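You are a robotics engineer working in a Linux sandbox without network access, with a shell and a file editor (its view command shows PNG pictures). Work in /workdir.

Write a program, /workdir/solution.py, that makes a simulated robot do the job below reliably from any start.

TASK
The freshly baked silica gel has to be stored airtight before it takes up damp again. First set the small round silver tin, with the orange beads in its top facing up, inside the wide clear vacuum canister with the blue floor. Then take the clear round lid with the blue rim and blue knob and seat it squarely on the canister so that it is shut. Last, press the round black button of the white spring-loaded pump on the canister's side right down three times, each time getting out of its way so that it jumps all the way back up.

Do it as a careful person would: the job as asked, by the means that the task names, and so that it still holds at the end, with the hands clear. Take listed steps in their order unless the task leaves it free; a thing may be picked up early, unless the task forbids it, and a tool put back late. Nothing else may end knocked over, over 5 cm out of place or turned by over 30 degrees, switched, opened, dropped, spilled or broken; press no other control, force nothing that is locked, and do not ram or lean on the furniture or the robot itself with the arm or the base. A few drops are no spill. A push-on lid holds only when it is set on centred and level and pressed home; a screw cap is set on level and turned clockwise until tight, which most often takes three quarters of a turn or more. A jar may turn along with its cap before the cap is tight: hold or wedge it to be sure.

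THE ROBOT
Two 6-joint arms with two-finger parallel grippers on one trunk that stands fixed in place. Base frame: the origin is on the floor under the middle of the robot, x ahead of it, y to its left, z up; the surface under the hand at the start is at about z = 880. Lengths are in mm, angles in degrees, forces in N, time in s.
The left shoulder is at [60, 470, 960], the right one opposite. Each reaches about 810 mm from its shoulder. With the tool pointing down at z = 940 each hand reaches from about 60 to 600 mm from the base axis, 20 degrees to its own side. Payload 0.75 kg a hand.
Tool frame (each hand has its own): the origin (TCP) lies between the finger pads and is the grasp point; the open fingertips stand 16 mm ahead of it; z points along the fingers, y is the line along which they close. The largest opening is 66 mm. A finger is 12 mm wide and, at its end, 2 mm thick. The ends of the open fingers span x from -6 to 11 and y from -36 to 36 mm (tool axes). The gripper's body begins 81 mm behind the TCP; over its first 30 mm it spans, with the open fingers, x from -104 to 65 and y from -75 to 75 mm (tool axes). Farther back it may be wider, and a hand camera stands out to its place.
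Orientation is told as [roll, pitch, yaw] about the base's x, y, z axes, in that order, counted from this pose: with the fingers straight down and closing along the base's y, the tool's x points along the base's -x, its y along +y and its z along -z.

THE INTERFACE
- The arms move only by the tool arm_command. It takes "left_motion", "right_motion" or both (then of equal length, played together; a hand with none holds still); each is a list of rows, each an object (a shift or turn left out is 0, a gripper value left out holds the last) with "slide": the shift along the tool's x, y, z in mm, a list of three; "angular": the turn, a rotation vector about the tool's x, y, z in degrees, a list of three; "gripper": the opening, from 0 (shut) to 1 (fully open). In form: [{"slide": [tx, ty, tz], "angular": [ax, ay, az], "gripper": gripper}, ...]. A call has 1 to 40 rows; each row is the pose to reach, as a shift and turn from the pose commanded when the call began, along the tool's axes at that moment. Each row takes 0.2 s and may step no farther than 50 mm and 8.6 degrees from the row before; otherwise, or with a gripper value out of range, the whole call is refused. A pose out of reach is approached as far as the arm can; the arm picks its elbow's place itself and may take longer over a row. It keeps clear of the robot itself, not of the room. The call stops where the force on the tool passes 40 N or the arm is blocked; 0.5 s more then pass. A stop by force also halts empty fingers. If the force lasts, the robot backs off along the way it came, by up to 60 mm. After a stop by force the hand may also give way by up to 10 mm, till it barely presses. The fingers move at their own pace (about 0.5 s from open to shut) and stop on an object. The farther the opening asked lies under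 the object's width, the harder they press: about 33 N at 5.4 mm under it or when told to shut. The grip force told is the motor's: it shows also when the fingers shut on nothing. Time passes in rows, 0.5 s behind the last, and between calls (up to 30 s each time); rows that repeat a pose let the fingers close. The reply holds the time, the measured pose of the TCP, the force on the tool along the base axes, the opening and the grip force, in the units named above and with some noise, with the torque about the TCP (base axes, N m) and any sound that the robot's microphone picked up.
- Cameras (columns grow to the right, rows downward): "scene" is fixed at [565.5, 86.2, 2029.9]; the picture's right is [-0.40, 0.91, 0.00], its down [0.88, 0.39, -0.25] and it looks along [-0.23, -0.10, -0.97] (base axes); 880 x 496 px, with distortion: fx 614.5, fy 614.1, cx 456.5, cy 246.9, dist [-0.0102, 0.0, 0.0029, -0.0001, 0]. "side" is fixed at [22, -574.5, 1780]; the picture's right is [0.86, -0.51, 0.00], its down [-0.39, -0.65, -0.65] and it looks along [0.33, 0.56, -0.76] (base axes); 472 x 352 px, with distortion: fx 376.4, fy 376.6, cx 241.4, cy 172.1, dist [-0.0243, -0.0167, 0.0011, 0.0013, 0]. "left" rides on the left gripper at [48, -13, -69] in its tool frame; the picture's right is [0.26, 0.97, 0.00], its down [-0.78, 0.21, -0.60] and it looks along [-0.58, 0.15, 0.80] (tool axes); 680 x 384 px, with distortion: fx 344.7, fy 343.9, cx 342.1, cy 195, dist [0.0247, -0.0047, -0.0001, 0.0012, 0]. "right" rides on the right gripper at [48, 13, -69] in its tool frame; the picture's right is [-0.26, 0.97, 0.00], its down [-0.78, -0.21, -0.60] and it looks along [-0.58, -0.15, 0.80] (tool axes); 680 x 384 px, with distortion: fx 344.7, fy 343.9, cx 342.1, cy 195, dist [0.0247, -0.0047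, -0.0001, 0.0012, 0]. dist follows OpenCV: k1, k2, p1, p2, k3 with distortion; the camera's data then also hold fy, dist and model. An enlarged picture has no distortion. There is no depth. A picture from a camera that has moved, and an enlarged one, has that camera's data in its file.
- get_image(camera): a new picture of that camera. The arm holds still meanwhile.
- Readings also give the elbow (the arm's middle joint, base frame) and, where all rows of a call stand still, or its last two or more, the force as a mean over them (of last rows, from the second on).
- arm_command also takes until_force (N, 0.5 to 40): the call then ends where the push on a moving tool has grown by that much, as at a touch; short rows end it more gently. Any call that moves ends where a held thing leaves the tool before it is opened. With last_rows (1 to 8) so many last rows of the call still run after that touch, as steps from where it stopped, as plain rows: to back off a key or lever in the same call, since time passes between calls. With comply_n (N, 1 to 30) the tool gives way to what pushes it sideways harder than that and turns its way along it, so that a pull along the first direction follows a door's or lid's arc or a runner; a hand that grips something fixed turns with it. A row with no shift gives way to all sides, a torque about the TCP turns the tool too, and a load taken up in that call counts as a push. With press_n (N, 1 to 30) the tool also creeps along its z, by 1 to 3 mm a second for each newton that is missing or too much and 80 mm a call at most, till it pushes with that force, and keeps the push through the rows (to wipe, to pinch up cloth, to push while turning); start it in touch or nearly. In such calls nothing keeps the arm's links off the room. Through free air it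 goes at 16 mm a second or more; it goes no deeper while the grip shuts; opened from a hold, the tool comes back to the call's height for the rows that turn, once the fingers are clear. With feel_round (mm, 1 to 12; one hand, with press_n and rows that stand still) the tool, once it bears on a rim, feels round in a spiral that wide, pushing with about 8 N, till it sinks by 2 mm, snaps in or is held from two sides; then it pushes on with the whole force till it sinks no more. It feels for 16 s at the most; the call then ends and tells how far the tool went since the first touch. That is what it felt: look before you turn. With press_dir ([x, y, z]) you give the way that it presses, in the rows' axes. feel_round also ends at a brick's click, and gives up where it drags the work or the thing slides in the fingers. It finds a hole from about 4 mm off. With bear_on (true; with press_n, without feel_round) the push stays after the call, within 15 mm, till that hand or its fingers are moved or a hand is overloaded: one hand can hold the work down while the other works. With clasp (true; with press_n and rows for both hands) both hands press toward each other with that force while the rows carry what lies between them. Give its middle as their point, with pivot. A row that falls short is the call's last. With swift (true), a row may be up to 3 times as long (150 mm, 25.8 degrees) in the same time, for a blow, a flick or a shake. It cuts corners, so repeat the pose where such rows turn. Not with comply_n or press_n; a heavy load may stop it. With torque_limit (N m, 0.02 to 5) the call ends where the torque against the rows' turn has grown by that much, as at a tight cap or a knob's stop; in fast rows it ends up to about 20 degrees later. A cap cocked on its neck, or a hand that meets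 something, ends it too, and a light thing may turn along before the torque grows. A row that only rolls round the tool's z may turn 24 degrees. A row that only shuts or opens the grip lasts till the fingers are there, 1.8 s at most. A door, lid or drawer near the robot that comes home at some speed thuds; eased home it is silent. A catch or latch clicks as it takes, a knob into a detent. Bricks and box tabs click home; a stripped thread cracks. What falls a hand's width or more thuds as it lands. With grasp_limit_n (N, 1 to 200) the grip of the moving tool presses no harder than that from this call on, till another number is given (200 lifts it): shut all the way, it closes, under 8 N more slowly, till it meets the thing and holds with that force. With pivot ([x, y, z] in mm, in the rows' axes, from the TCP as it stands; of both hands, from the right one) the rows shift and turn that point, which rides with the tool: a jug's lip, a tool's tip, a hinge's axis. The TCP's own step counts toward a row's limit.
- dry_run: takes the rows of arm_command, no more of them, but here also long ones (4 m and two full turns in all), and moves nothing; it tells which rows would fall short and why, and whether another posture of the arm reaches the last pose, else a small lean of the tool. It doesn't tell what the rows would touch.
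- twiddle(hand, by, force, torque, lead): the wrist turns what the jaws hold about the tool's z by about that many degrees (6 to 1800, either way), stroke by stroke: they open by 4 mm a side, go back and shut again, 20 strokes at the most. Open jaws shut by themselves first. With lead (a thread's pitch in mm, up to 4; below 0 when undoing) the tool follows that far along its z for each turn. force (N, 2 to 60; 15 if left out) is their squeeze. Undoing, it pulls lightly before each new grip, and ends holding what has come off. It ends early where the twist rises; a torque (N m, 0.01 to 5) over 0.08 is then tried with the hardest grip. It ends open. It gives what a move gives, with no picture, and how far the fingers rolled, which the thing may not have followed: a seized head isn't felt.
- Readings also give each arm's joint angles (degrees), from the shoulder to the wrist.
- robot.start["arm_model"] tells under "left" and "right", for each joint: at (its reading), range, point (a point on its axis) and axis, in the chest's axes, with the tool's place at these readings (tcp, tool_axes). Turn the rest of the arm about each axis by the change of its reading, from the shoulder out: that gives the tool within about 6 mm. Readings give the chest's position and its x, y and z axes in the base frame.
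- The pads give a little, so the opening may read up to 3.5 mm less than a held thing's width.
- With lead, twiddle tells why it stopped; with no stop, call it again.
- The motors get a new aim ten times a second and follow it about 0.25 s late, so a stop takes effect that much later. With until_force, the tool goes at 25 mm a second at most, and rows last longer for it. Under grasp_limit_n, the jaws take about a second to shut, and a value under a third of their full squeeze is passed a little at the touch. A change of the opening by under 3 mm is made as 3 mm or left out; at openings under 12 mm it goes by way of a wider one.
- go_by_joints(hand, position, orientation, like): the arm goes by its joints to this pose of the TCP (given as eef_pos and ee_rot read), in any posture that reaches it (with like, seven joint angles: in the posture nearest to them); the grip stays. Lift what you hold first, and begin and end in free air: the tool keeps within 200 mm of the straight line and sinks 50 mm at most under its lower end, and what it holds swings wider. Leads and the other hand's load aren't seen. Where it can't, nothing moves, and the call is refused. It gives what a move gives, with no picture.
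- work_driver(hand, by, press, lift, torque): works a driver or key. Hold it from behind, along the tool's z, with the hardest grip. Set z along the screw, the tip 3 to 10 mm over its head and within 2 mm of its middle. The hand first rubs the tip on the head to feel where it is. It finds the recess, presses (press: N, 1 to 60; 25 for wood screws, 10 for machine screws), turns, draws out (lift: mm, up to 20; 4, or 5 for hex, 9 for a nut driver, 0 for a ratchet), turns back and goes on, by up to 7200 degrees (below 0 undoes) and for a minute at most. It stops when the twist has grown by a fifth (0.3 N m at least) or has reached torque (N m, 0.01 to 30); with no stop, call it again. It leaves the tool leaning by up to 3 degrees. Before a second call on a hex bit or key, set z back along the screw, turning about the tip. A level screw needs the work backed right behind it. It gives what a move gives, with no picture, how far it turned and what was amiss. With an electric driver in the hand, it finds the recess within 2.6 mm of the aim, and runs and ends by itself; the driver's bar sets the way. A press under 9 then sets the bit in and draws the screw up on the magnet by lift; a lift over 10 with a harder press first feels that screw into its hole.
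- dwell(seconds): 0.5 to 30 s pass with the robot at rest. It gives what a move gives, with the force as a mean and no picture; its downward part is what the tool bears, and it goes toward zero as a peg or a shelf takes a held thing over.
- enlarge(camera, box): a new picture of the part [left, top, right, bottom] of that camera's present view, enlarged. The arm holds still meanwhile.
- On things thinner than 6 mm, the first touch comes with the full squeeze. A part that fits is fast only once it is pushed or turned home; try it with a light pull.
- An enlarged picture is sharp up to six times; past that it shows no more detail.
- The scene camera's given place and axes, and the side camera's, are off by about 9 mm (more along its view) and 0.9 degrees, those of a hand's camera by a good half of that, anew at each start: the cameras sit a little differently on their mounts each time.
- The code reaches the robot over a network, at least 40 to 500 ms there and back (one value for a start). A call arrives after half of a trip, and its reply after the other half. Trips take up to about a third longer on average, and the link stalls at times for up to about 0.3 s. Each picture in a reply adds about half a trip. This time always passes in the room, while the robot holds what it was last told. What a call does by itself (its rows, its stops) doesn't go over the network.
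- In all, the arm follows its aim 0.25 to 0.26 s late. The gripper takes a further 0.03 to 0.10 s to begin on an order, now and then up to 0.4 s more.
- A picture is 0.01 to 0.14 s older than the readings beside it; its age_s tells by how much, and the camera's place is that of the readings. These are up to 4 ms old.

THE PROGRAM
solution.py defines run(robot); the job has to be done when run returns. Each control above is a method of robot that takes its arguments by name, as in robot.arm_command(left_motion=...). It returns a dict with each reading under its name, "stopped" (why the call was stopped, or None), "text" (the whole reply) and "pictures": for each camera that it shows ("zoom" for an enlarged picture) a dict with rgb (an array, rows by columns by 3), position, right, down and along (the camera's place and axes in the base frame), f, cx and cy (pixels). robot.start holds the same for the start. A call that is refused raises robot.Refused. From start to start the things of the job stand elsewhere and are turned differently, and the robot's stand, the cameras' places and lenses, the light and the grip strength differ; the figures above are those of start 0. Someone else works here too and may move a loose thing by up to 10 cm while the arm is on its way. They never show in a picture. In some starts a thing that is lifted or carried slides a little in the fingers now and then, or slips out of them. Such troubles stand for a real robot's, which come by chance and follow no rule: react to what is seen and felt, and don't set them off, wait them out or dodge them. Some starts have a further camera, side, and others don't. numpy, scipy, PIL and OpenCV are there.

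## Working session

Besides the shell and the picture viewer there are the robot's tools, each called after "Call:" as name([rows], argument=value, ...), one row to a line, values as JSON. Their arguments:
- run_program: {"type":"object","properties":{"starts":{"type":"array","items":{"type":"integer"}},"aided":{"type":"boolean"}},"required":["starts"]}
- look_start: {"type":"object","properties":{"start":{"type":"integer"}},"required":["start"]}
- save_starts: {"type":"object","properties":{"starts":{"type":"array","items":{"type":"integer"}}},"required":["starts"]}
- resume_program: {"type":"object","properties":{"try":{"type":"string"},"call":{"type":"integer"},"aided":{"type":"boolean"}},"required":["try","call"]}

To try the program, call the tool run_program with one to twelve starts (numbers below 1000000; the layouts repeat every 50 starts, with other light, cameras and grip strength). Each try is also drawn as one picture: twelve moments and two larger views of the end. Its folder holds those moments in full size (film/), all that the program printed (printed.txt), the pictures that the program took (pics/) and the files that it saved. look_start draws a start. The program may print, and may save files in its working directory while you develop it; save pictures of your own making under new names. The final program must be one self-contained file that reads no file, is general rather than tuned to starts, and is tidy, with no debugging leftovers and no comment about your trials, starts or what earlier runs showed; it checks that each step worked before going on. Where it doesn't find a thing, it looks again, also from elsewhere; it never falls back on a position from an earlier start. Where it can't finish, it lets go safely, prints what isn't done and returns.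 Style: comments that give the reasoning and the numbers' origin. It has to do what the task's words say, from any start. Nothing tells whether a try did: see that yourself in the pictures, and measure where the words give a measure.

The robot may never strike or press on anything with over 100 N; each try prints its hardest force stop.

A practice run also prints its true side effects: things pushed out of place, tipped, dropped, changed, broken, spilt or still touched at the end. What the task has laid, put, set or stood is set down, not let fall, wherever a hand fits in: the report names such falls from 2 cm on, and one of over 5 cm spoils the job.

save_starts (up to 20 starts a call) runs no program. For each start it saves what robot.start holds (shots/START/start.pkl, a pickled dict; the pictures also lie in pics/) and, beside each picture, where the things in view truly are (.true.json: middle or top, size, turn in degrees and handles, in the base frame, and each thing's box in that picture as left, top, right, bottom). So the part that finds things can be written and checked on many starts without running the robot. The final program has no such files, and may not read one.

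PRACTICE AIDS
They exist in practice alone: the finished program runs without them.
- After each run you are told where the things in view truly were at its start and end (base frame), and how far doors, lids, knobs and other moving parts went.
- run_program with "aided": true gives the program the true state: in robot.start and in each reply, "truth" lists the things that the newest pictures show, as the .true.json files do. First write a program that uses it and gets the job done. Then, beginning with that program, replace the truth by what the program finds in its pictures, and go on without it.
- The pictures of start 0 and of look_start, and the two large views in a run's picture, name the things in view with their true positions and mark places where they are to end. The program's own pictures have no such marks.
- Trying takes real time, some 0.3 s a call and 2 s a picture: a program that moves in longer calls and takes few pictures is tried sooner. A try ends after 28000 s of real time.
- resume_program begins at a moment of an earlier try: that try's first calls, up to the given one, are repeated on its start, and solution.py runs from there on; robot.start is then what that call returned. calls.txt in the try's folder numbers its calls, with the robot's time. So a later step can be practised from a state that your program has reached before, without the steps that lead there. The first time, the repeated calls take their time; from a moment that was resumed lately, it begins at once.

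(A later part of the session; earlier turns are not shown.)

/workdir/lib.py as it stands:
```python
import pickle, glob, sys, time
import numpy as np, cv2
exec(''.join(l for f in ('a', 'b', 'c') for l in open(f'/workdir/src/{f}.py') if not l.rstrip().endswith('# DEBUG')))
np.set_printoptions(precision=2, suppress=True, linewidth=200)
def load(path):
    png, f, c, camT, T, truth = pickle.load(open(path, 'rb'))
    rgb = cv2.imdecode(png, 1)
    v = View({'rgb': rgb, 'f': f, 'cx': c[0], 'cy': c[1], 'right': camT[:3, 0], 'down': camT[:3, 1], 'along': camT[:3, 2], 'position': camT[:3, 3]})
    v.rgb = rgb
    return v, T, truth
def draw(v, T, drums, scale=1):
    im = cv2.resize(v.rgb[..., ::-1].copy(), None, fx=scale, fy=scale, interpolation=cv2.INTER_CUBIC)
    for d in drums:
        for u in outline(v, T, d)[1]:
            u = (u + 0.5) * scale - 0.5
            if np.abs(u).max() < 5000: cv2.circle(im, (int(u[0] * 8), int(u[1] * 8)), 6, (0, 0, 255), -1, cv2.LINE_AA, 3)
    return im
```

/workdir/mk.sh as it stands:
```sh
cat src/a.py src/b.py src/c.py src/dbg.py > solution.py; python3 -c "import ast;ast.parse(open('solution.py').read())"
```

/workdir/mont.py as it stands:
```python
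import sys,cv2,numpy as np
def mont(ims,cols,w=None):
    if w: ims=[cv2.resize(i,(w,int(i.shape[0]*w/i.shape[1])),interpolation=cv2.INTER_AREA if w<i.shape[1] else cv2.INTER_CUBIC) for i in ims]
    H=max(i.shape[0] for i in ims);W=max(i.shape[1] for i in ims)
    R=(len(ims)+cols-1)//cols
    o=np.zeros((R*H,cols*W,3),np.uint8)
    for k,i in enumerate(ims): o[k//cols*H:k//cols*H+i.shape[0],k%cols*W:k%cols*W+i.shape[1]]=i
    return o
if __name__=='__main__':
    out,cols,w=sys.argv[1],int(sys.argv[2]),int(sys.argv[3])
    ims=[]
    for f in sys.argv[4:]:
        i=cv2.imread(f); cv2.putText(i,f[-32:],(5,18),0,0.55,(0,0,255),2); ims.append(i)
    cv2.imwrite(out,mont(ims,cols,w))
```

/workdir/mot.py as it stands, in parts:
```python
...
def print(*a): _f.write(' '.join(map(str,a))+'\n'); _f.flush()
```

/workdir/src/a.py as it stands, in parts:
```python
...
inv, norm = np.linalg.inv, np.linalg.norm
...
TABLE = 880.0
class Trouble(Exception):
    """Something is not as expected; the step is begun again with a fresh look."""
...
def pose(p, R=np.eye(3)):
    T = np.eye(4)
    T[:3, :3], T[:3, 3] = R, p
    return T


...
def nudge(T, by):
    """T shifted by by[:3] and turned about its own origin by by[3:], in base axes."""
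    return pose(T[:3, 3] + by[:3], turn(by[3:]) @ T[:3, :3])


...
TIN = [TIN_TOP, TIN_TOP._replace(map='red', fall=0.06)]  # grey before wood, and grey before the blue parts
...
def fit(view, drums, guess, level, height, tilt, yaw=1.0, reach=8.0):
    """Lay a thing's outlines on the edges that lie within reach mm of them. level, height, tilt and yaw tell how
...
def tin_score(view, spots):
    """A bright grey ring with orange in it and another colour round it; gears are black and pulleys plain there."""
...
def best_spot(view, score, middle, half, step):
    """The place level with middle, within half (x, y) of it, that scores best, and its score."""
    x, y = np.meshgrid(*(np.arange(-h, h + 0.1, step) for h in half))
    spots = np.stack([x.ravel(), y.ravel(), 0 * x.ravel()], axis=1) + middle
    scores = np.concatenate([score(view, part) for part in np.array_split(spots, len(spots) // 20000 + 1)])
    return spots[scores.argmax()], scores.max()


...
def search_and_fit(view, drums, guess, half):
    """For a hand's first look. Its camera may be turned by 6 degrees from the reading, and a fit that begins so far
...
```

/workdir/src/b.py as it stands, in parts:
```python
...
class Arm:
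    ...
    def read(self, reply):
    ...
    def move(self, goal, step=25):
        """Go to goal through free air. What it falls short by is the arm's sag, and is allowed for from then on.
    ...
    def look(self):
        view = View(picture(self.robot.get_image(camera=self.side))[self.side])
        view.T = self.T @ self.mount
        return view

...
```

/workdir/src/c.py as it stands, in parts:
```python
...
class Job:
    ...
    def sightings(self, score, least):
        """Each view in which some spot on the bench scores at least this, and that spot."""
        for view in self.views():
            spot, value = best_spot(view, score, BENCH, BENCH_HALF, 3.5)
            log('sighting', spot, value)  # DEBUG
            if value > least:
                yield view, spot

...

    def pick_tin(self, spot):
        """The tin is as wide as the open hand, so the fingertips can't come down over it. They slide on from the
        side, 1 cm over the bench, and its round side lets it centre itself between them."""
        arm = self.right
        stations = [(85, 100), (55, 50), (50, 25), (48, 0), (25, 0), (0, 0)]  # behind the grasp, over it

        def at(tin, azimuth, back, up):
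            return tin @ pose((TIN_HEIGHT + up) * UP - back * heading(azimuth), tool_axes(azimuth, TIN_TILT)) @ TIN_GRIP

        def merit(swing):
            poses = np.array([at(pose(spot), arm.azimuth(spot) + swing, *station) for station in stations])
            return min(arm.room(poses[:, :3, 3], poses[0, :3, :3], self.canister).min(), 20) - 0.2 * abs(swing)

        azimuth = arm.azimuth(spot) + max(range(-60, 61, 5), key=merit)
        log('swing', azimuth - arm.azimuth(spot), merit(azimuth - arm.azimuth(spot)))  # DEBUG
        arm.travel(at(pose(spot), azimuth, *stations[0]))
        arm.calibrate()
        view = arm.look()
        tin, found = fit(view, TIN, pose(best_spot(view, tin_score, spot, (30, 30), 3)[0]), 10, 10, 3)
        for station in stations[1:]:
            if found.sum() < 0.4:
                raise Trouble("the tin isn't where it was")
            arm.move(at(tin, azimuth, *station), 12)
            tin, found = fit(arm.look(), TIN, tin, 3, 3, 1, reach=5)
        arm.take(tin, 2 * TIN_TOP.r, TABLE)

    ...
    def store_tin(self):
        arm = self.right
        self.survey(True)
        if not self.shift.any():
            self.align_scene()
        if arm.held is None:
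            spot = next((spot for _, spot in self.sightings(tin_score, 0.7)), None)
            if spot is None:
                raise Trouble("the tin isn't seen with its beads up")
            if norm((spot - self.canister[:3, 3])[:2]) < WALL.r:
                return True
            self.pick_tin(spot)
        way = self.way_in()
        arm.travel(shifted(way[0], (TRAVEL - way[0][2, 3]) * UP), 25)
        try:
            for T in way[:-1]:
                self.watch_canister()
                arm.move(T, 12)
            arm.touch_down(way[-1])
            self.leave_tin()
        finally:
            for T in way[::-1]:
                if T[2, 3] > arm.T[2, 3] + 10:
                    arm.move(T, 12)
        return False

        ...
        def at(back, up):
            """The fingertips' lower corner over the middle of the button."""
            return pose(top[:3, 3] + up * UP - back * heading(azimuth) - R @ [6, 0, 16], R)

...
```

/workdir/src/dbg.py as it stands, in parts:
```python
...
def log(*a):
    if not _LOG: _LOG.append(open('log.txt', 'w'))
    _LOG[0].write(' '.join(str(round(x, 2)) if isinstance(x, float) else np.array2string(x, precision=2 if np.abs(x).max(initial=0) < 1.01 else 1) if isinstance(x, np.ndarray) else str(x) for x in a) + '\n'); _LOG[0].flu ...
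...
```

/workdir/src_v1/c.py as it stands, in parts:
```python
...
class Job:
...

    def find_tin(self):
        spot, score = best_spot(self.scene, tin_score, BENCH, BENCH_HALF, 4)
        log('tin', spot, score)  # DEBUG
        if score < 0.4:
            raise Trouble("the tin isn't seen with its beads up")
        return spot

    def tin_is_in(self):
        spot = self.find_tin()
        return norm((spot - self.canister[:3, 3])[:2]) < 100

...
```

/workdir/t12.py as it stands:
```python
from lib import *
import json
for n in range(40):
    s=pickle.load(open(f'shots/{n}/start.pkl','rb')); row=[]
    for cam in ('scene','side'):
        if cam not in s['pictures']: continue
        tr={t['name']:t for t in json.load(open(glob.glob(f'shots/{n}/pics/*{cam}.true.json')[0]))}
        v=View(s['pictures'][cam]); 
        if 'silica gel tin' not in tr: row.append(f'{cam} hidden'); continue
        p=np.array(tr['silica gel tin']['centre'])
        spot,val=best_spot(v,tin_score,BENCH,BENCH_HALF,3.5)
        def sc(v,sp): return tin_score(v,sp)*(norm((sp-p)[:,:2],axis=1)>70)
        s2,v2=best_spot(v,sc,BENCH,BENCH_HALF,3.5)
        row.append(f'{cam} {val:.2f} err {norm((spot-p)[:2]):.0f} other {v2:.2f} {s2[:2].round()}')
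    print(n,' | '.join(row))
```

```bash
cd /workdir && python3 -c "
import json,glob
t=json.load(open(glob.glob('shots/3/pics/*scene.true.json')[0])); print(type(t), list(t)[:5])" && sed -i "s/for t in json.load(open(glob.glob(f'shots\/{n}\/pics\/\*{cam}.true.json')\[0\]))}/for t in json.load(open(glob.glob(f'shots\/{n}\/pics\/*{cam}.true.json')[0]))['things']}/" t12.py && python3 t12.py
```

```text
<class 'dict'> ['time_s', 'things']
0 scene 0.99 err 3 other 0.49 [682. -90.] | side 0.96 err 11 other 0.61 [612. 438.]
1 scene 1.00 err 21 other 0.31 [ 693. -308.] | side 1.00 err 18 other 0.42 [ 648. -143.]
2 scene 1.00 err 23 other 0.34 [ 598. -115.] | side 1.00 err 9 other 0.65 [609. 459.]
3 scene 1.00 err 14 other 0.60 [626. 498.] | side 0.79 err 10 other 0.36 [682. -98.]
4 scene 1.00 err 11 other 0.47 [672. -94.] | side 1.00 err 11 other 0.51 [584. -31.]
5 scene 0.94 err 12 other 0.35 [ 592. -112.] | side 1.00 err 7 other 0.52 [364. -73.]
6 scene 1.00 err 13 other 0.46 [ 676. -160.] | side 1.00 err 10 other 0.71 [ 609. -154.]
7 scene 1.00 err 25 other 0.69 [630. 424.] | side 1.00 err 15 other 0.38 [ 637. -174.]
8 scene 1.00 err 10 other 0.64 [630. 354.] | side 1.00 err 5 other 0.74 [630. 340.]
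9 scene 1.00 err 12 other 0.40 [ 665. -146.] | side 1.00 err 7 other 0.41 [354. -84.]
10 scene 1.00 err 15 other 0.45 [ 690. -220.] | side 0.88 err 20 other 0.46 [ 640. -570.]
11 scene 1.00 err 11 other 0.76 [606. 459.] | side 1.00 err 9 other 0.44 [ 606. -616.]
12 scene 1.00 err 15 other 0.63 [686. 445.] | side 0.98 err 16 other 0.64 [672. 389.]
13 scene 1.00 err 6 other 0.30 [ 550. -140.] | side 1.00 err 29 other 0.57 [616. 406.]
14 scene 1.00 err 21 other 0.76 [662. 442.] | side 1.00 err 28 other 0.70 [654. 386.]
15 scene 1.00 err 21 other 0.28 [ 668. -409.] | side 1.00 err 11 other 0.39 [480. 172.]
16 scene 1.00 err 15 other 0.72 [602. 344.] | side 1.00 err 1 other 0.42 [ 690. -196.]
17 scene 1.00 err 15 other 0.77 [602. 442.] | side 1.00 err 7 other 0.46 [378. -80.]
18 scene 1.00 err 31 other 0.51 [ 732. -602.] | side 1.00 err 7 other 0.79 [620. 438.]
19 scene 0.79 err 17 other 0.31 [476. 162.] | side 0.78 err 8 other 0.43 [612. 375.]
20 scene 1.00 err 25 other 0.36 [696. -73.] | side 1.00 err 17 other 0.40 [315. 305.]
21 scene 1.00 err 16 other 0.70 [606. 431.] | side 1.00 err 18 other 0.53 [616. 459.]
22 scene 1.00 err 10 other 0.41 [490. 252.] | side 1.00 err 14 other 0.60 [612. 466.]
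23 scene 1.00 err 7 other 0.60 [612. 452.] | side 1.00 err 22 other 0.75 [616. 389.]
24 scene 1.00 err 16 other 0.67 [598. 456.] | side 1.00 err 9 other 0.39 [637. -98.]
25 scene 1.00 err 12 other 0.63 [662. 396.] | side 0.99 err 12 other 0.65 [658. 448.]
26 scene 1.00 err 15 other 0.31 [ 626. -160.] | side 1.00 err 10 other 0.65 [668. 344.]
27 scene 1.00 err 16 other 0.60 [609. 386.] | side 0.60 err 364 other 0.60 [ 609. -591.]
28 scene 1.00 err 20 other 0.50 [686. 445.] | side 1.00 err 14 other 0.40 [686. -87.]
29 scene 1.00 err 14 other 0.86 [612. 396.] | side 1.00 err 11 other 0.44 [ 626. -143.]
30 scene 1.00 err 8 other 0.29 [ 682. -104.] | side 0.84 err 23 other 0.60 [738. 392.]
31 scene 1.00 err 16 other 0.61 [658. 336.] | side 0.97 err 14 other 0.47 [ 672. -640.]
32 scene 1.00 err 6 other 0.71 [609. 494.] | side 0.84 err 12 other 0.66 [598. 428.]
33 scene 1.00 err 15 other 0.38 [ 581. -112.] | side 1.00 err 3 other 0.70 [626. 392.]
34 scene 1.00 err 25 other 0.37 [609. 424.] | side 1.00 err 1 other 0.55 [630. 445.]
35 scene 1.00 err 14 other 0.55 [658. 340.] | side 1.00 err 9 other 0.45 [ 679. -196.]
36 scene 1.00 err 24 other 0.77 [682. 452.] | side 1.00 err 22 other 0.66 [676. 378.]
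37 scene 1.00 err 20 other 0.62 [623. 459.] | side 1.00 err 13 other 0.69 [634. 438.]
38 scene 1.00 err 24 other 0.62 [644. 487.] | side 0.92 err 10 other 0.69 [ 654. -612.]
39 scene 1.00 err 19 other 0.75 [634. 396.] | side 0.98 err 32 other 0.46 [ 676. -160.]
```

```bash
cd /workdir && cat > t13.py <<'E'
from lib import *
import re
for d in sorted(glob.glob('runs/02[01]_start*')):
    L=open(d+'/log.txt').read()
    row=[]
    for m in re.finditer(r'fit(\d+) tin H \[.*?\] \[.*?\] \[(.*?)\]',L):
        v,T,tr=load(f'{d}/fit_{int(m.group(1)):03d}_tin.pkl')
        row.append(f"{sum(map(float,m.group(2).split())):.2f}/{tin_score(v,T[None,:3,3])[0]:.1f}")
    print(d[5:],*row)
E
python3 t13.py
```

```text
020_start19 1.00/1.0 1.00/1.0 0.83/1.0 0.84/1.0 0.80/0.9 0.57/0.9
020_start22 1.00/1.0 0.99/1.0 0.91/1.0 0.84/1.0 0.90/1.0 0.62/0.9
020_start8 0.59/0.8 0.53/0.8 0.50/0.8 0.48/0.6 0.45/0.6 0.44/0.6
021_start17 1.00/1.0 1.00/1.0 1.00/1.0 0.88/0.7 0.97/0.8 0.71/0.8
021_start2 1.00/0.9 0.99/1.0 0.92/0.9 0.57/0.8 0.57/0.8 0.35/0.7
021_start20 0.89/1.0 0.74/0.9 0.62/0.8 0.54/0.7 0.52/0.7 0.29/0.7
021_start28 1.00/1.0 0.99/1.0 1.00/1.0 0.87/0.7 0.93/0.7 0.60/0.9
021_start3 1.00/1.0 0.04/0.0 1.00/1.0 1.00/1.0 1.00/1.0 1.00/0.8 0.99/0.8 0.71/0.9 0.45/0.2 0.46/0.2 0.93/1.0 0.89/1.0 0.89/1.0 0.88/0.6 0.88/0.8 0.62/0.8
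021_start30 1.00/1.0 1.00/1.0 0.97/1.0 0.90/0.9 0.89/1.0 0.64/0.9
021_start33 1.00/1.0 0.94/1.0 1.00/1.0 0.68/0.7 0.83/0.8 0.67/0.9
021_start38 0.69/0.6 0.97/1.0 0.99/1.0 1.00/1.0 0.89/1.0 0.68/0.9
021_start4 1.00/1.0 0.97/1.0 0.07/0.0 1.00/1.0 1.00/1.0 1.00/1.0 0.94/0.7 0.89/0.8 0.72/0.9
021_start5 1.00/0.9 1.00/1.0 1.00/1.0 1.00/1.0 0.90/0.9 0.64/0.9
021_start6 0.99/0.9 1.00/1.0 1.00/1.0 1.00/1.0 0.97/0.9 0.69/0.9
021_start7
```

```bash
cd /workdir && python3 - <<'E'
def sub(path, old, new):
    s=open(path).read(); assert s.count(old)==1,(path,old,s.count(old)); open(path,'w').write(s.replace(old,new))
c='src/c.py'
sub(c,'''            if found.sum() < 0.4:
                raise Trouble("the tin isn't where it was")
            arm.move(at(tin, azimuth, *station), 12)
            tin, found = fit(arm.look(), TIN, tin, 3, 3, 1, reach=5)
''','''            if found.sum() < 0.25 or tin_score(view, tin[None, :3, 3]) < 0.4:
                raise Trouble("the tin isn't where it was")
            arm.move(at(tin, azimuth, *station), 12)
            view = arm.look()
            tin, found = fit(view, TIN, tin, 3, 3, 1, reach=5)
''')
sub(c,'''            spot = next((spot for _, spot in self.sightings(tin_score, 0.7)), None)
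            if spot is None:
                raise Trouble("the tin isn't seen with its beads up")
''','''            spot = self.find_tin()
''')
sub(c,'''    def pick_tin(self, spot):
''','''    def find_tin(self):
        def score(view, spots):
            return tin_score(view, spots) * (norm(spots - self.right.shoulder, axis=1) < 830)  # within reach

        for _, spot in self.sightings(score, 0.6):
            return spot
        raise Trouble("the tin isn't seen with its beads up")

    def pick_tin(self, spot):
''')
E
sh mk.sh; python3 mont.py v/m.png 2 680 runs/020_start8/fit_006_tin.jpg runs/020_start8/fit_009_tin.jpg runs/021_start20/fit_008_tin.jpg runs/021_start20/fit_009_tin.jpg
```

```text
(no output)
```

View /workdir/v/m.png

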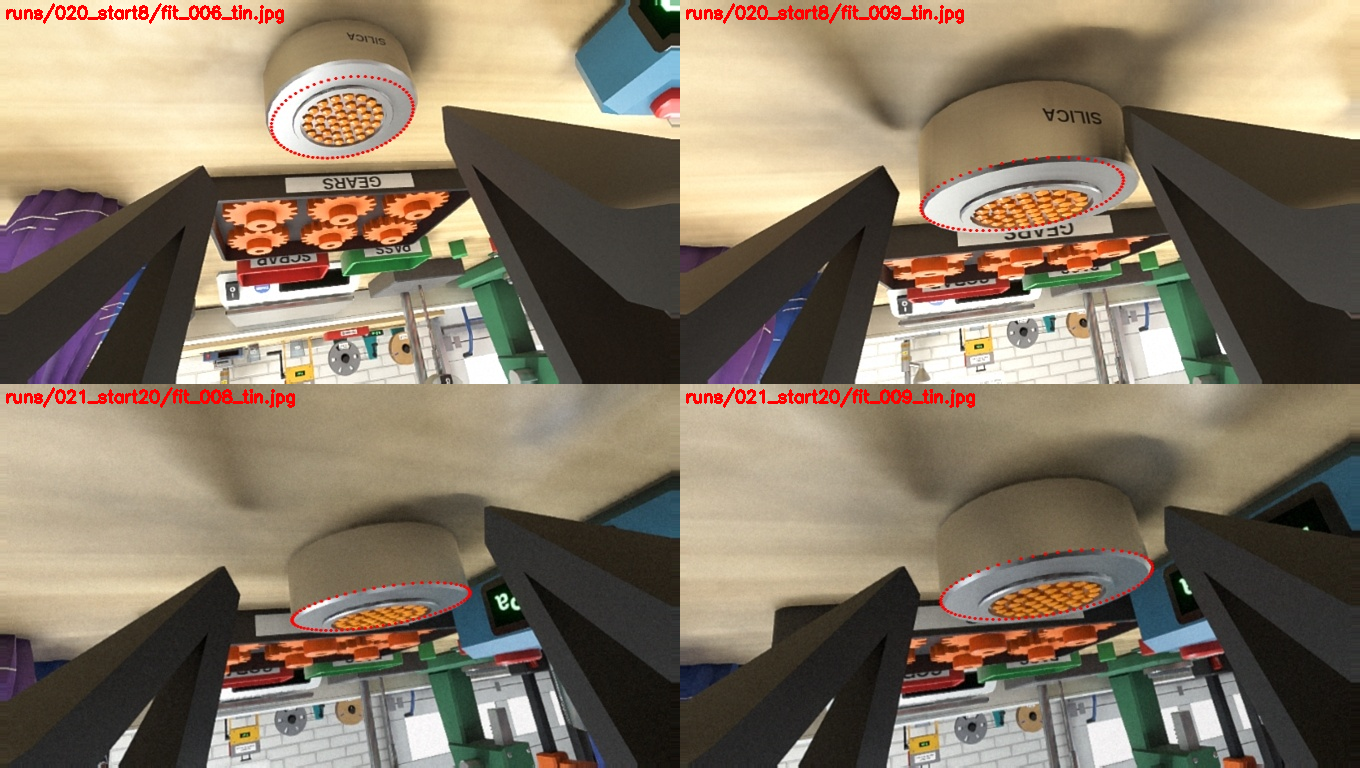

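```bash
cd /workdir && cat > t14.py <<'E'
from lib import *
import re
rng=np.random.default_rng(1)
def first_old(v,spot): return fit(v,TIN,pose(best_spot(v,tin_score,spot,(30,30),3)[0]),10,10,3)
def first_new(v,spot): return search_and_fit(v,TIN,pose(best_spot(v,tin_score,spot,(30,30),3)[0]),24)
bad=[0,0];n=0
for d in sorted(glob.glob('runs/02[01]_start*')):
    L=open(d+'/log.txt').read()
    for part in L.split('swing')[1:]:
        ids=[int(x) for x in re.findall(r'fit(\d+) tin H',part)]
        if len(ids)<6: continue
        vs=[load(f'{d}/fit_{i:03d}_tin.pkl') for i in ids]
        spot=np.array([*vs[0][2]['silica gel tin']['centre'][:2],TABLE])
        row=[]
        for f in (first_old,first_new):
            T,fo=f(vs[0][0],spot+[5,-5,0]); s=[fo.sum()]
            for v,_,_ in vs[1:]:
                T,fo=fit(v,TIN,T,3,3,1,reach=5); s.append(fo.sum())
            row.append(f'{np.round(s,2)} {T[:3,3].round(1)}')
        print(d[5:],*row)
        v=vs[0][0]; C=v.T; ref,fr=first_new(v,spot)
        for k in range(6):
            v.T=nudge(C,np.r_[rng.normal(0,3,3),rng.normal(0,1.5,3)]); sp=spot+[*rng.normal(0,6,2),0]; n+=1
            for j,f in enumerate((first_old,first_new)):
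                T,fo=f(v,sp); e=norm((inv(v.T)@T-inv(C)@ref)[:3,3])
                if e>2: bad[j]+=1; print('    bad',j,round(e),fo.sum().round(2))
print(n,bad)
E
python3 t14.py
```

```text
020_start19 [1.   1.   0.83 0.85 0.81 0.57] [ 399.5 -230.2  881.2] [1.   1.   0.83 0.85 0.81 0.57] [ 399.5 -230.2  881.2]
020_start22 [1.   0.99 0.92 0.85 0.89 0.62] [ 399.1 -127.2  882.3] [1.   0.99 0.92 0.85 0.9  0.62] [ 399.1 -127.2  882.3]
020_start8 [0.6  0.53 0.5  0.49 0.53 0.46] [ 503.1 -288.   889.8] [0.99 1.   0.92 0.85 0.68 0.57] [ 505.1 -288.2  890.7]
    bad 0 6 0.61
    bad 0 19 0.61
    bad 0 6 0.6
    bad 0 22 0.57
021_start17 [1.   1.   1.   0.88 0.97 0.72] [ 389.9 -318.5  880.4] [1.   1.   1.   0.86 0.97 0.71] [ 389.8 -318.5  880.5]
021_start2 [1.   0.99 0.93 0.56 0.57 0.36] [ 505.2 -226.3  876.3] [1.   0.99 0.93 0.56 0.57 0.35] [ 505.6 -226.3  876.1]
021_start20 [0.89 0.72 0.62 0.54 0.53 0.29] [ 516.7 -169.5  883.9] [0.89 0.72 0.62 0.54 0.53 0.29] [ 516.7 -169.5  883.9]
021_start28 [1.   1.   1.   0.88 0.93 0.6 ] [ 504.5 -322.   883.9] [1.   0.99 1.   0.88 0.93 0.6 ] [ 504.5 -322.   883.9]
021_start3 [1.   1.   1.   1.   0.99 0.71] [ 371.1 -286.5  885.5] [1.   1.   1.   1.   0.99 0.71] [ 371.1 -286.5  885.5]
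021_start3 [0.93 0.89 0.89 0.88 0.88 0.64] [ 337.1 -277.9  885.6] [0.93 0.89 0.89 0.88 0.88 0.62] [ 337.1 -277.9  885.6]
    bad 0 30 0.57
021_start30 [1.   1.   0.97 0.9  0.89 0.64] [ 448.7 -278.1  880.9] [1.   1.   0.97 0.9  0.89 0.64] [ 448.7 -278.1  880.9]
021_start33 [1.   0.94 1.   0.68 0.88 0.68] [ 480.7 -238.5  887.4] [1.   0.94 1.   0.71 0.86 0.68] [ 480.7 -238.5  887.4]
    bad 0 10 0.54
021_start38 [0.69 0.97 1.   1.   0.89 0.68] [ 439.3 -347.4  877.3] [0.69 0.97 0.99 1.   0.89 0.68] [ 439.3 -347.4  877.3]
021_start4 [1.   1.   1.   0.94 0.89 0.72] [ 427.6 -254.8  886. ] [1.   1.   1.   0.94 0.89 0.72] [ 427.6 -254.8  886.1]
021_start5 [1.   1.   1.   1.   0.9  0.64] [ 409.5 -254.9  881. ] [1.   1.   1.   1.   0.9  0.64] [ 409.5 -254.9  881. ]
021_start6 [0.99 1.   1.   1.   0.97 0.69] [ 420.4 -265.8  877.4] [0.99 1.   1.   1.   0.97 0.69] [ 420.4 -265.8  877.4]
90 [6, 0]
```

```bash
cd /workdir && python3 - <<'E'
def sub(path, old, new):
    s=open(path).read(); assert s.count(old)==1,(path,old,s.count(old)); open(path,'w').write(s.replace(old,new))
c='src/c.py'
sub(c,"tin, found = fit(view, TIN, pose(best_spot(view, tin_score, spot, (30, 30), 3)[0]), 10, 10, 3)","tin, found = search_and_fit(view, TIN, pose(best_spot(view, tin_score, spot, (30, 30), 3)[0]), 24)")
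E
sh mk.sh
```

```text
(no output)
```

Call:
run_program(starts=[3,4,7,9,10,11,12,13,14,15,16,18], aided=true)

```text
start 3: the program ran to its end; ended at 197 s after 161 calls; force stops 0; side effects: fresh gel was dropped, not set down; silica gel tin was let fall 5 cm into its place; picture: runs/025_start3/film.png
truly, at the start (base frame, mm): silica gel tin middle [352.0, -226.0, 891.0], turned 165.0 degrees; vacuum canister inside top [490.0, 60.0, 886.0], turned 0.0 degrees; canister lid middle [450.0, 350.0, 898.0], turned 90.0 degrees; vacuum canister middle [490.0, 37.0, 922.0], turned 0.0 degrees; vacuum pump middle [440.0, -90.0, 1014.0], slid to -0.0 (shut 0.0, open 45.0); air valve middle [545.0, -90.0, 922.0], slid to -0.0 (shut 0.0, open 2.0)
truly, at the end (base frame, mm): silica gel tin middle [495.0, 48.0, 897.0], turned -166.0 degrees; vacuum canister inside top [491.0, 56.0, 886.0], turned 0.0 degrees; canister lid middle [491.0, 56.0, 984.0], turned 66.0 degrees; vacuum canister middle [491.0, 33.0, 922.0], turned 0.0 degrees; vacuum pump middle [442.0, -94.0, 1014.0], slid to -0.0 (shut 0.0, open 45.0); glue dauber middle [610.0, -480.0, 928.0], turned -90.0 degrees; spiral vase middle [620.0, -350.0, 940.0], turned -43.0 degrees; filament spool middle [710.0, -499.0, 1169.0], turned -180.0 degrees; glue tin middle [610.0, -570.0, 885.0], turned 90.0 degrees; star knob middle [618.0, 502.0, 897.0], turned 68.0 degrees; star knob middle [620.0, 441.0, 897.0], turned 36.0 degrees; star knob middle [619.0, 377.0, 897.0], turned 31.0 degrees
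truly, parts that move: vacuum pump slides from 0 (shut) to 45 (open) mm: -0 at the start, -0 to 45 on the way, -0 at the end; air valve slides from 0 (shut) to 2 (open) mm: -0 at the start, -0 to -0 on the way, -0 at the end; assembly bench drawer three slides from 0 (shut) to 380 (open) mm: 0 at the start, 0 to 0 on the way, 0 at the end; assembly bench drawer two slides from 0 (shut) to 380 (open) mm: 0 at the start, 0 to 0 on the way, 0 at the end; printer twenty-one power switch turns from -9 (shut) to 9 (open) degrees: 9 at the start, 9 to 9 on the way, 9 at the end
the tin isn't where it was; looking again
what the right hand held has slipped out; looking again
what the right hand held has slipped out; looking again
what the right hand held has slipped out; looking again

start 4: the program ran to its end; ended at 169 s after 130 calls; force stops 1, the hardest at 40 N; side effects: none; picture: runs/025_start4/film.png
truly, at the start (base frame, mm): silica gel tin middle [487.0, -231.0, 891.0], turned -10.0 degrees; vacuum canister inside top [490.0, 60.0, 886.0], turned 0.0 degrees; canister lid middle [450.0, 350.0, 898.0], turned 90.0 degrees; vacuum canister middle [490.0, 37.0, 922.0], turned 0.0 degrees; vacuum pump middle [440.0, -90.0, 1014.0], slid to -0.0 (shut 0.0, open 45.0); glue dauber middle [610.0, -480.0, 928.0], turned -90.0 degrees; filament spool middle [710.0, -499.0, 1169.0], turned -180.0 degrees; spiral vase middle [620.0, -350.0, 940.0], turned -43.0 degrees; glue tin middle [610.0, -570.0, 885.0], turned 90.0 degrees
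truly, at the end (base frame, mm): silica gel tin middle [511.0, 83.0, 897.0], turned 18.0 degrees; vacuum canister inside top [496.0, 63.0, 886.0], turned 0.0 degrees; canister lid middle [496.0, 63.0, 984.0], turned 59.0 degrees; vacuum canister middle [495.0, 40.0, 922.0], turned 0.0 degrees; vacuum pump middle [445.0, -86.0, 1014.0], slid to -0.0 (shut 0.0, open 45.0); glue dauber middle [610.0, -480.0, 928.0], turned -90.0 degrees; filament spool middle [710.0, -499.0, 1169.0], turned -180.0 degrees; spiral vase middle [620.0, -350.0, 940.0], turned -43.0 degrees; star knob middle [618.0, 502.0, 897.0], turned 68.0 degrees; glue tin middle [610.0, -570.0, 885.0], turned 90.0 degrees; star knob middle [620.0, 441.0, 897.0], turned 36.0 degrees; star knob middle [619.0, 377.0, 897.0], turned 31.0 degrees
truly, parts that move: vacuum pump slides from 0 (shut) to 45 (open) mm: -0 at the start, -0 to 45 on the way, -0 at the end; air valve slides from 0 (shut) to 2 (open) mm: -0 at the start, -0 to -0 on the way, -0 at the end; assembly bench drawer three slides from 0 (shut) to 380 (open) mm: 0 at the start, 0 to 0 on the way, 0 at the end; assembly bench drawer two slides from 0 (shut) to 380 (open) mm: 0 at the start, 0 to 0 on the way, 0 at the end; printer twenty-one power switch turns from -9 (shut) to 9 (open) degrees: 9 at the start, 9 to 9 on the way, 9 at the end
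the tin isn't where it was; looking again

start 7: the program ran to its end; ended at 147 s after 127 calls; force stops 3, the hardest at 40 N; side effects: none; picture: runs/025_start7/film.png
truly, at the start (base frame, mm): silica gel tin middle [398.0, -283.0, 891.0], turned -141.0 degrees; vacuum canister inside top [490.0, 10.0, 886.0], turned 0.0 degrees; canister lid middle [450.0, 300.0, 898.0], turned 90.0 degrees; vacuum canister middle [490.0, -13.0, 922.0], turned 0.0 degrees; vacuum pump middle [440.0, -140.0, 1014.0], slid to -0.0 (shut 0.0, open 45.0); air valve middle [545.0, -140.0, 922.0], slid to -0.0 (shut 0.0, open 2.0)
truly, at the end (base frame, mm): silica gel tin middle [524.0, 36.0, 897.0], turned -121.0 degrees; vacuum canister inside top [491.0, 10.0, 886.0], turned 0.0 degrees; canister lid middle [491.0, 10.0, 984.0], turned 62.0 degrees; vacuum canister middle [491.0, -13.0, 922.0], turned 0.0 degrees; vacuum pump middle [441.0, -139.0, 1014.0], slid to -0.0 (shut 0.0, open 45.0); glue dauber middle [610.0, -530.0, 928.0], turned -90.0 degrees; spiral vase middle [620.0, -400.0, 940.0], turned -43.0 degrees; star knob middle [618.0, 452.0, 897.0], turned 68.0 degrees; star knob middle [620.0, 391.0, 897.0], turned 36.0 degrees; plate sponge middle [605.0, 620.0, 894.0]
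truly, parts that move: vacuum pump slides from 0 (shut) to 45 (open) mm: -0 at the start, -0 to 45 on the way, -0 at the end; air valve slides from 0 (shut) to 2 (open) mm: -0 at the start, -0 to -0 on the way, -0 at the end; assembly bench drawer three slides from 0 (shut) to 380 (open) mm: 0 at the start, 0 to 0 on the way, 0 at the end; assembly bench drawer two slides from 0 (shut) to 380 (open) mm: 0 at the start, 0 to 0 on the way, 0 at the end; printer twenty-one power switch turns from -9 (shut) to 9 (open) degrees: 9 at the start, 9 to 9 on the way, 9 at the end
the right hand was stopped on its way; looking again

start 9: the program ran to its end; ended at 164 s after 122 calls; force stops 0; side effects: none; picture: runs/025_start9/film.png
truly, at the start (base frame, mm): silica gel tin middle [407.0, -271.0, 891.0], turned 135.0 degrees; vacuum canister inside top [490.0, 10.0, 886.0], turned 0.0 degrees; canister lid middle [450.0, 300.0, 898.0], turned 90.0 degrees; vacuum canister middle [490.0, -13.0, 922.0], turned 0.0 degrees; vacuum pump middle [440.0, -140.0, 1014.0], slid to -0.0 (shut 0.0, open 45.0); air valve middle [545.0, -140.0, 922.0], slid to -0.0 (shut 0.0, open 2.0); star knob middle [618.0, 452.0, 897.0], turned 68.0 degrees; star knob middle [620.0, 391.0, 897.0], turned 36.0 degrees; plate sponge middle [605.0, 620.0, 894.0]; star knob middle [619.0, 327.0, 897.0], turned 31.0 degrees
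truly, at the end (base frame, mm): silica gel tin middle [517.0, 45.0, 897.0], turned 153.0 degrees; vacuum canister inside top [492.0, 10.0, 886.0], turned 1.0 degrees; canister lid middle [492.0, 10.0, 984.0], turned 67.0 degrees; vacuum canister middle [492.0, -13.0, 922.0], turned 1.0 degrees; vacuum pump middle [444.0, -140.0, 1014.0], slid to -0.0 (shut 0.0, open 45.0); glue dauber middle [610.0, -530.0, 928.0], turned -90.0 degrees; spiral vase middle [620.0, -400.0, 940.0], turned -43.0 degrees; filament spool middle [710.0, -549.0, 1169.0], turned -180.0 degrees; star knob middle [618.0, 452.0, 897.0], turned 68.0 degrees; glue tin middle [610.0, -620.0, 885.0], turned 90.0 degrees; star knob middle [620.0, 391.0, 897.0], turned 36.0 degrees
truly, parts that move: vacuum pump slides from 0 (shut) to 45 (open) mm: -0 at the start, -0 to 45 on the way, -0 at the end; air valve slides from 0 (shut) to 2 (open) mm: -0 at the start, -0 to -0 on the way, -0 at the end; assembly bench drawer three slides from 0 (shut) to 380 (open) mm: 0 at the start, 0 to 0 on the way, 0 at the end; printer twenty-one power switch turns from -9 (shut) to 9 (open) degrees: 9 at the start, 9 to 9 on the way, 9 at the end

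start 10: the program ran to its end; ended at 167 s after 118 calls; force stops 1, the hardest at 40 N; side effects: none; picture: runs/025_start10/film.png
truly, at the start (base frame, mm): silica gel tin middle [455.0, -349.0, 891.0], turned 47.0 degrees; vacuum canister inside top [487.0, -34.0, 886.0], turned -4.0 degrees; canister lid middle [500.0, 300.0, 898.0], turned 90.0 degrees; vacuum canister middle [485.0, -57.0, 922.0], turned -4.0 degrees; vacuum pump middle [427.0, -180.0, 1014.0], slid to -0.0 (shut 0.0, open 45.0); air valve middle [532.0, -187.0, 922.0], slid to -0.0 (shut 0.0, open 2.0)
truly, at the end (base frame, mm): silica gel tin middle [520.0, -7.0, 897.0], turned 80.0 degrees; vacuum canister inside top [488.0, -35.0, 886.0], turned -4.0 degrees; canister lid middle [488.0, -35.0, 984.0], turned 60.0 degrees; vacuum canister middle [487.0, -58.0, 922.0], turned -4.0 degrees; vacuum pump middle [429.0, -182.0, 1014.0], slid to -0.0 (shut 0.0, open 45.0); glue dauber middle [660.0, -530.0, 928.0], turned -90.0 degrees; air valve middle [533.0, -189.0, 922.0], slid to -0.0 (shut 0.0, open 2.0)
truly, parts that move: vacuum pump slides from 0 (shut) to 45 (open) mm: -0 at the start, -0 to 45 on the way, -0 at the end; air valve slides from 0 (shut) to 2 (open) mm: -0 at the start, -0 to -0 on the way, -0 at the end; assembly bench drawer three slides from 0 (shut) to 380 (open) mm: 0 at the start, 0 to 0 on the way, 0 at the end; assembly bench drawer two slides from 0 (shut) to 380 (open) mm: 0 at the start, 0 to 0 on the way, 0 at the end; printer twenty-one power switch turns from -9 (shut) to 9 (open) degrees: 9 at the start, 9 to 9 on the way, 9 at the end

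start 11: the program ran to its end; ended at 141 s after 122 calls; force stops 0; side effects: none; picture: runs/025_start11/film.png
truly, at the start (base frame, mm): silica gel tin middle [510.0, -334.0, 891.0], turned 60.0 degrees; vacuum canister inside top [490.0, 10.0, 886.0], turned 0.0 degrees; canister lid middle [450.0, 300.0, 898.0], turned 90.0 degrees; vacuum canister middle [490.0, -13.0, 922.0], turned 0.0 degrees; vacuum pump middle [440.0, -140.0, 1014.0], slid to -0.0 (shut 0.0, open 45.0); air valve middle [545.0, -140.0, 922.0], slid to -0.0 (shut 0.0, open 2.0); star knob middle [618.0, 452.0, 897.0], turned 68.0 degrees; star knob middle [620.0, 391.0, 897.0], turned 36.0 degrees; plate sponge middle [605.0, 620.0, 894.0]; star knob middle [619.0, 327.0, 897.0], turned 31.0 degrees
truly, at the end (base frame, mm): silica gel tin middle [519.0, 31.0, 897.0], turned 102.0 degrees; vacuum canister inside top [492.0, 8.0, 886.0], turned -1.0 degrees; canister lid middle [492.0, 8.0, 984.0], turned 71.0 degrees; vacuum canister middle [491.0, -15.0, 922.0], turned -1.0 degrees; vacuum pump middle [438.0, -140.0, 1014.0], slid to -0.0 (shut 0.0, open 45.0); glue dauber middle [610.0, -530.0, 928.0], turned -90.0 degrees; spiral vase middle [620.0, -400.0, 940.0], turned -43.0 degrees; star knob middle [618.0, 452.0, 897.0], turned 68.0 degrees; glue tin middle [610.0, -620.0, 885.0], turned 90.0 degrees; star knob middle [620.0, 391.0, 897.0], turned 36.0 degrees; plate sponge middle [605.0, 620.0, 894.0]
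truly, parts that move: vacuum pump slides from 0 (shut) to 45 (open) mm: -0 at the start, -0 to 45 on the way, -0 at the end; air valve slides from 0 (shut) to 2 (open) mm: -0 at the start, -0 to -0 on the way, -0 at the end; assembly bench drawer three slides from 0 (shut) to 380 (open) mm: 0 at the start, 0 to 0 on the way, 0 at the end; assembly bench drawer two slides from 0 (shut) to 380 (open) mm: 0 at the start, 0 to 0 on the way, 0 at the end; printer twenty-one power switch turns from -9 (shut) to 9 (open) degrees: 9 at the start, 9 to 9 on the way, 9 at the end

start 12: the program ran to its end; ended at 151 s after 131 calls; force stops 2, the hardest at 40 N; side effects: none; picture: runs/025_start12/film.png
truly, at the start (base frame, mm): silica gel tin middle [490.0, -237.0, 891.0], turned -102.0 degrees; vacuum canister inside top [540.0, 10.0, 886.0], turned 0.0 degrees; canister lid middle [500.0, 300.0, 898.0], turned 90.0 degrees; vacuum canister middle [540.0, -13.0, 922.0], turned 0.0 degrees; vacuum pump middle [490.0, -140.0, 1014.0], slid to -0.0 (shut 0.0, open 45.0); air valve middle [595.0, -140.0, 922.0], slid to -0.0 (shut 0.0, open 2.0)
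truly, at the end (base frame, mm): silica gel tin middle [584.0, 51.0, 897.0], turned -109.0 degrees; vacuum canister inside top [541.0, 11.0, 886.0], turned 0.0 degrees; canister lid middle [541.0, 11.0, 984.0], turned 67.0 degrees; vacuum canister middle [541.0, -12.0, 922.0], turned 0.0 degrees; vacuum pump middle [490.0, -139.0, 1014.0], slid to -0.0 (shut 0.0, open 45.0); glue dauber middle [660.0, -530.0, 928.0], turned -90.0 degrees; spiral vase middle [670.0, -400.0, 940.0], turned -43.0 degrees
truly, parts that move: vacuum pump slides from 0 (shut) to 45 (open) mm: -0 at the start, -0 to 45 on the way, -0 at the end; air valve slides from 0 (shut) to 2 (open) mm: -0 at the start, -0 to -0 on the way, -0 at the end; assembly bench drawer three slides from 0 (shut) to 380 (open) mm: 0 at the start, 0 to 0 on the way, 0 at the end; assembly bench drawer two slides from 0 (shut) to 380 (open) mm: 0 at the start, 0 to 0 on the way, 0 at the end; printer twenty-one power switch turns from -9 (shut) to 9 (open) degrees: 9 at the start, 9 to 9 on the way, 9 at the end
the right hand was stopped on its way; looking again

start 13: the program ran to its end; ended at 161 s after 119 calls; force stops 1, the hardest at 40 N; side effects: none; picture: runs/025_start13/film.png
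truly, at the start (base frame, mm): silica gel tin middle [370.0, -297.0, 891.0], turned 39.0 degrees; vacuum canister inside top [490.0, 10.0, 886.0], turned 0.0 degrees; canister lid middle [450.0, 300.0, 898.0], turned 90.0 degrees; vacuum canister middle [490.0, -13.0, 922.0], turned 0.0 degrees; vacuum pump middle [440.0, -140.0, 1014.0], slid to -0.0 (shut 0.0, open 45.0); air valve middle [545.0, -140.0, 922.0], slid to -0.0 (shut 0.0, open 2.0); star knob middle [618.0, 452.0, 897.0], turned 68.0 degrees; star knob middle [620.0, 391.0, 897.0], turned 36.0 degrees; plate sponge middle [605.0, 620.0, 894.0]; printed gear middle [623.0, -220.0, 893.0], turned 75.0 degrees; printed gear middle [623.0, -158.0, 893.0], turned 162.0 degrees; star knob middle [619.0, 327.0, 897.0], turned 31.0 degrees; printed gear middle [623.0, -282.0, 893.0], turned -35.0 degrees
truly, at the end (base frame, mm): silica gel tin middle [519.0, 47.0, 897.0], turned 57.0 degrees; vacuum canister inside top [490.0, 10.0, 886.0], turned 0.0 degrees; canister lid middle [490.0, 10.0, 984.0], turned 67.0 degrees; vacuum canister middle [490.0, -13.0, 922.0], turned 0.0 degrees; vacuum pump middle [441.0, -140.0, 1014.0], slid to -0.0 (shut 0.0, open 45.0); glue dauber middle [610.0, -530.0, 928.0], turned -90.0 degrees; spiral vase middle [620.0, -400.0, 940.0], turned -43.0 degrees; star knob middle [618.0, 452.0, 897.0], turned 68.0 degrees; star knob middle [620.0, 391.0, 897.0], turned 36.0 degrees
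truly, parts that move: vacuum pump slides from 0 (shut) to 45 (open) mm: -0 at the start, -0 to 45 on the way, -0 at the end; air valve slides from 0 (shut) to 2 (open) mm: -0 at the start, -0 to -0 on the way, -0 at the end; assembly bench drawer three slides from 0 (shut) to 380 (open) mm: 0 at the start, 0 to 0 on the way, 0 at the end; printer twenty-one power switch turns from -9 (shut) to 9 (open) degrees: 9 at the start, 9 to 9 on the way, 9 at the end

start 14: the program ran to its end; ended at 158 s after 136 calls; force stops 0; side effects: none; picture: runs/025_start14/film.png
truly, at the start (base frame, mm): silica gel tin middle [430.0, -318.0, 891.0], turned 6.0 degrees; vacuum canister inside top [540.0, 10.0, 886.0], turned 0.0 degrees; canister lid middle [500.0, 300.0, 898.0], turned 90.0 degrees; vacuum canister middle [540.0, -13.0, 922.0], turned 0.0 degrees; vacuum pump middle [490.0, -140.0, 1014.0], slid to -0.0 (shut 0.0, open 45.0); air valve middle [595.0, -140.0, 922.0], slid to -0.0 (shut 0.0, open 2.0)
truly, at the end (base frame, mm): silica gel tin middle [591.0, 45.0, 897.0], turned 20.0 degrees; vacuum canister inside top [540.0, 10.0, 886.0], turned 0.0 degrees; canister lid middle [500.0, 300.0, 898.0], turned 90.0 degrees; vacuum canister middle [540.0, -13.0, 922.0], turned 0.0 degrees; vacuum pump middle [490.0, -140.0, 1014.0], slid to -0.0 (shut 0.0, open 45.0)
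truly, parts that move: vacuum pump slides from 0 (shut) to 45 (open) mm: -0 at the start, -0 to -0 on the way, -0 at the end; air valve slides from 0 (shut) to 2 (open) mm: -0 at the start, -0 to -0 on the way, -0 at the end; assembly bench drawer three slides from 0 (shut) to 380 (open) mm: 0 at the start, 0 to 0 on the way, 0 at the end; assembly bench drawer two slides from 0 (shut) to 380 (open) mm: 0 at the start, 0 to 0 on the way, 0 at the end; printer twenty-one power switch turns from -9 (shut) to 9 (open) degrees: 9 at the start, 9 to 9 on the way, 9 at the end
the lid isn't where it was; looking again
the lid isn't where it was; looking again
the lid isn't where it was; looking again
the lid isn't where it was; looking again
the lid isn't where it was; looking again
the lid isn't where it was; looking again
the lid isn't where it was; looking again
the lid isn't where it was; looking again
the lid isn't where it was; looking again
Not done: shut the lid, press the pump three times

start 15: the program ran to its end; ended at 166 s after 120 calls; force stops 0; side effects: none; picture: runs/025_start15/film.png
truly, at the start (base frame, mm): silica gel tin middle [469.0, -274.0, 891.0], turned 120.0 degrees; vacuum canister inside top [490.0, 10.0, 886.0], turned 0.0 degrees; canister lid middle [450.0, 300.0, 898.0], turned 90.0 degrees; vacuum canister middle [490.0, -13.0, 922.0], turned 0.0 degrees; vacuum pump middle [440.0, -140.0, 1014.0], slid to -0.0 (shut 0.0, open 45.0); air valve middle [545.0, -140.0, 922.0], slid to -0.0 (shut 0.0, open 2.0); star knob middle [618.0, 452.0, 897.0], turned 68.0 degrees; star knob middle [620.0, 391.0, 897.0], turned 36.0 degrees; plate sponge middle [605.0, 620.0, 894.0]; printed gear middle [623.0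, -158.0, 893.0], turned 162.0 degrees; printed gear middle [623.0, -220.0, 893.0], turned 75.0 degrees; star knob middle [619.0, 327.0, 897.0], turned 31.0 degrees; printed gear middle [623.0, -282.0, 893.0], turned -35.0 degrees
truly, at the end (base frame, mm): silica gel tin middle [517.0, 37.0, 897.0], turned 147.0 degrees; vacuum canister inside top [489.0, 13.0, 886.0], turned 0.0 degrees; canister lid middle [489.0, 13.0, 984.0], turned 67.0 degrees; vacuum canister middle [489.0, -10.0, 922.0], turned 0.0 degrees; vacuum pump middle [440.0, -137.0, 1014.0], slid to -0.0 (shut 0.0, open 45.0); glue dauber middle [610.0, -530.0, 928.0], turned -90.0 degrees; spiral vase middle [620.0, -400.0, 940.0], turned -43.0 degrees; filament spool middle [710.0, -549.0, 1169.0], turned -180.0 degrees; glue tin middle [610.0, -620.0, 885.0], turned 90.0 degrees; star knob middle [620.0, 391.0, 897.0], turned 36.0 degrees
truly, parts that move: vacuum pump slides from 0 (shut) to 45 (open) mm: -0 at the start, -0 to 45 on the way, -0 at the end; air valve slides from 0 (shut) to 2 (open) mm: -0 at the start, -0 to -0 on the way, -0 at the end; assembly bench drawer three slides from 0 (shut) to 380 (open) mm: 0 at the start, 0 to 0 on the way, 0 at the end; printer twenty-one power switch turns from -9 (shut) to 9 (open) degrees: 9 at the start, 9 to 9 on the way, 9 at the end

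start 16: the program ran to its end; ended at 144 s after 126 calls; force stops 0; side effects: none; picture: runs/025_start16/film.png
truly, at the start (base frame, mm): silica gel tin middle [396.0, -314.0, 891.0], turned 51.0 degrees; vacuum canister inside top [490.0, -40.0, 886.0], turned 0.0 degrees; canister lid middle [450.0, 250.0, 898.0], turned 90.0 degrees; vacuum canister middle [490.0, -63.0, 922.0], turned 0.0 degrees; vacuum pump middle [440.0, -190.0, 1014.0], slid to -0.0 (shut 0.0, open 45.0); air valve middle [545.0, -190.0, 922.0], slid to -0.0 (shut 0.0, open 2.0); plate sponge middle [605.0, 570.0, 894.0]; star knob middle [618.0, 402.0, 897.0], turned 68.0 degrees; printed gear middle [623.0, -208.0, 893.0], turned 162.0 degrees; printed gear middle [623.0, -270.0, 893.0], turned 75.0 degrees; star knob middle [620.0, 341.0, 897.0], turned 36.0 degrees
truly, at the end (base frame, mm): silica gel tin middle [524.0, -6.0, 897.0], turned 72.0 degrees; vacuum canister inside top [491.0, -40.0, 886.0], turned 0.0 degrees; canister lid middle [491.0, -40.0, 984.0], turned 70.0 degrees; vacuum canister middle [491.0, -63.0, 922.0], turned 0.0 degrees; vacuum pump middle [441.0, -190.0, 1014.0], slid to -0.0 (shut 0.0, open 45.0); spiral vase middle [620.0, -450.0, 940.0], turned -43.0 degrees; glue dauber middle [610.0, -580.0, 928.0], turned -90.0 degrees; star knob middle [618.0, 402.0, 897.0], turned 68.0 degrees; printed gear middle [623.0, -332.0, 893.0], turned -35.0 degrees; air valve middle [546.0, -190.0, 922.0], slid to -0.0 (shut 0.0, open 2.0)
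truly, parts that move: vacuum pump slides from 0 (shut) to 45 (open) mm: -0 at the start, -0 to 45 on the way, -0 at the end; air valve slides from 0 (shut) to 2 (open) mm: -0 at the start, -0 to -0 on the way, -0 at the end; assembly bench drawer three slides from 0 (shut) to 380 (open) mm: 0 at the start, 0 to 0 on the way, 0 at the end; assembly bench drawer two slides from 0 (shut) to 380 (open) mm: 0 at the start, 0 to 0 on the way, 0 at the end; printer twenty-one power switch turns from -9 (shut) to 9 (open) degrees: 9 at the start, 9 to 9 on the way, 9 at the end
the tin isn't where it was; looking again

start 18: the program ran to its end; ended at 144 s after 128 calls; force stops 1, the hardest at 40 N; side effects: none; picture: runs/025_start18/film.png
truly, at the start (base frame, mm): silica gel tin middle [367.0, -170.0, 891.0], turned -110.0 degrees; vacuum canister inside top [490.0, 60.0, 886.0], turned 0.0 degrees; canister lid middle [450.0, 350.0, 898.0], turned 90.0 degrees; vacuum canister middle [490.0, 37.0, 922.0], turned 0.0 degrees; vacuum pump middle [440.0, -90.0, 1014.0], slid to -0.0 (shut 0.0, open 45.0); air valve middle [545.0, -90.0, 922.0], slid to -0.0 (shut 0.0, open 2.0)
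truly, at the end (base frame, mm): silica gel tin middle [498.0, 73.0, 897.0], turned -104.0 degrees; vacuum canister inside top [492.0, 55.0, 886.0], turned -1.0 degrees; canister lid middle [492.0, 55.0, 984.0], turned 62.0 degrees; vacuum canister middle [491.0, 32.0, 922.0], turned -1.0 degrees; vacuum pump middle [439.0, -94.0, 1014.0], slid to -0.0 (shut 0.0, open 45.0); glue dauber middle [610.0, -480.0, 928.0], turned -90.0 degrees; filament spool middle [710.0, -499.0, 1169.0], turned -180.0 degrees; spiral vase middle [620.0, -350.0, 940.0], turned -43.0 degrees; star knob middle [618.0, 502.0, 897.0], turned 68.0 degrees; star knob middle [620.0, 441.0, 897.0], turned 36.0 degrees; glue tin middle [610.0, -570.0, 885.0], turned 90.0 degrees; star knob middle [619.0, 377.0, 897.0], turned 31.0 degrees
truly, parts that move: vacuum pump slides from 0 (shut) to 45 (open) mm: -0 at the start, -0 to 45 on the way, -0 at the end; air valve slides from 0 (shut) to 2 (open) mm: -0 at the start, -0 to -0 on the way, -0 at the end; assembly bench drawer three slides from 0 (shut) to 380 (open) mm: 0 at the start, 0 to 0 on the way, 0 at the end; assembly bench drawer two slides from 0 (shut) to 380 (open) mm: 0 at the start, 0 to 0 on the way, 0 at the end; printer twenty-one power switch turns from -9 (shut) to 9 (open) degrees: 9 at the start, 9 to 9 on the way, 9 at the end
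```

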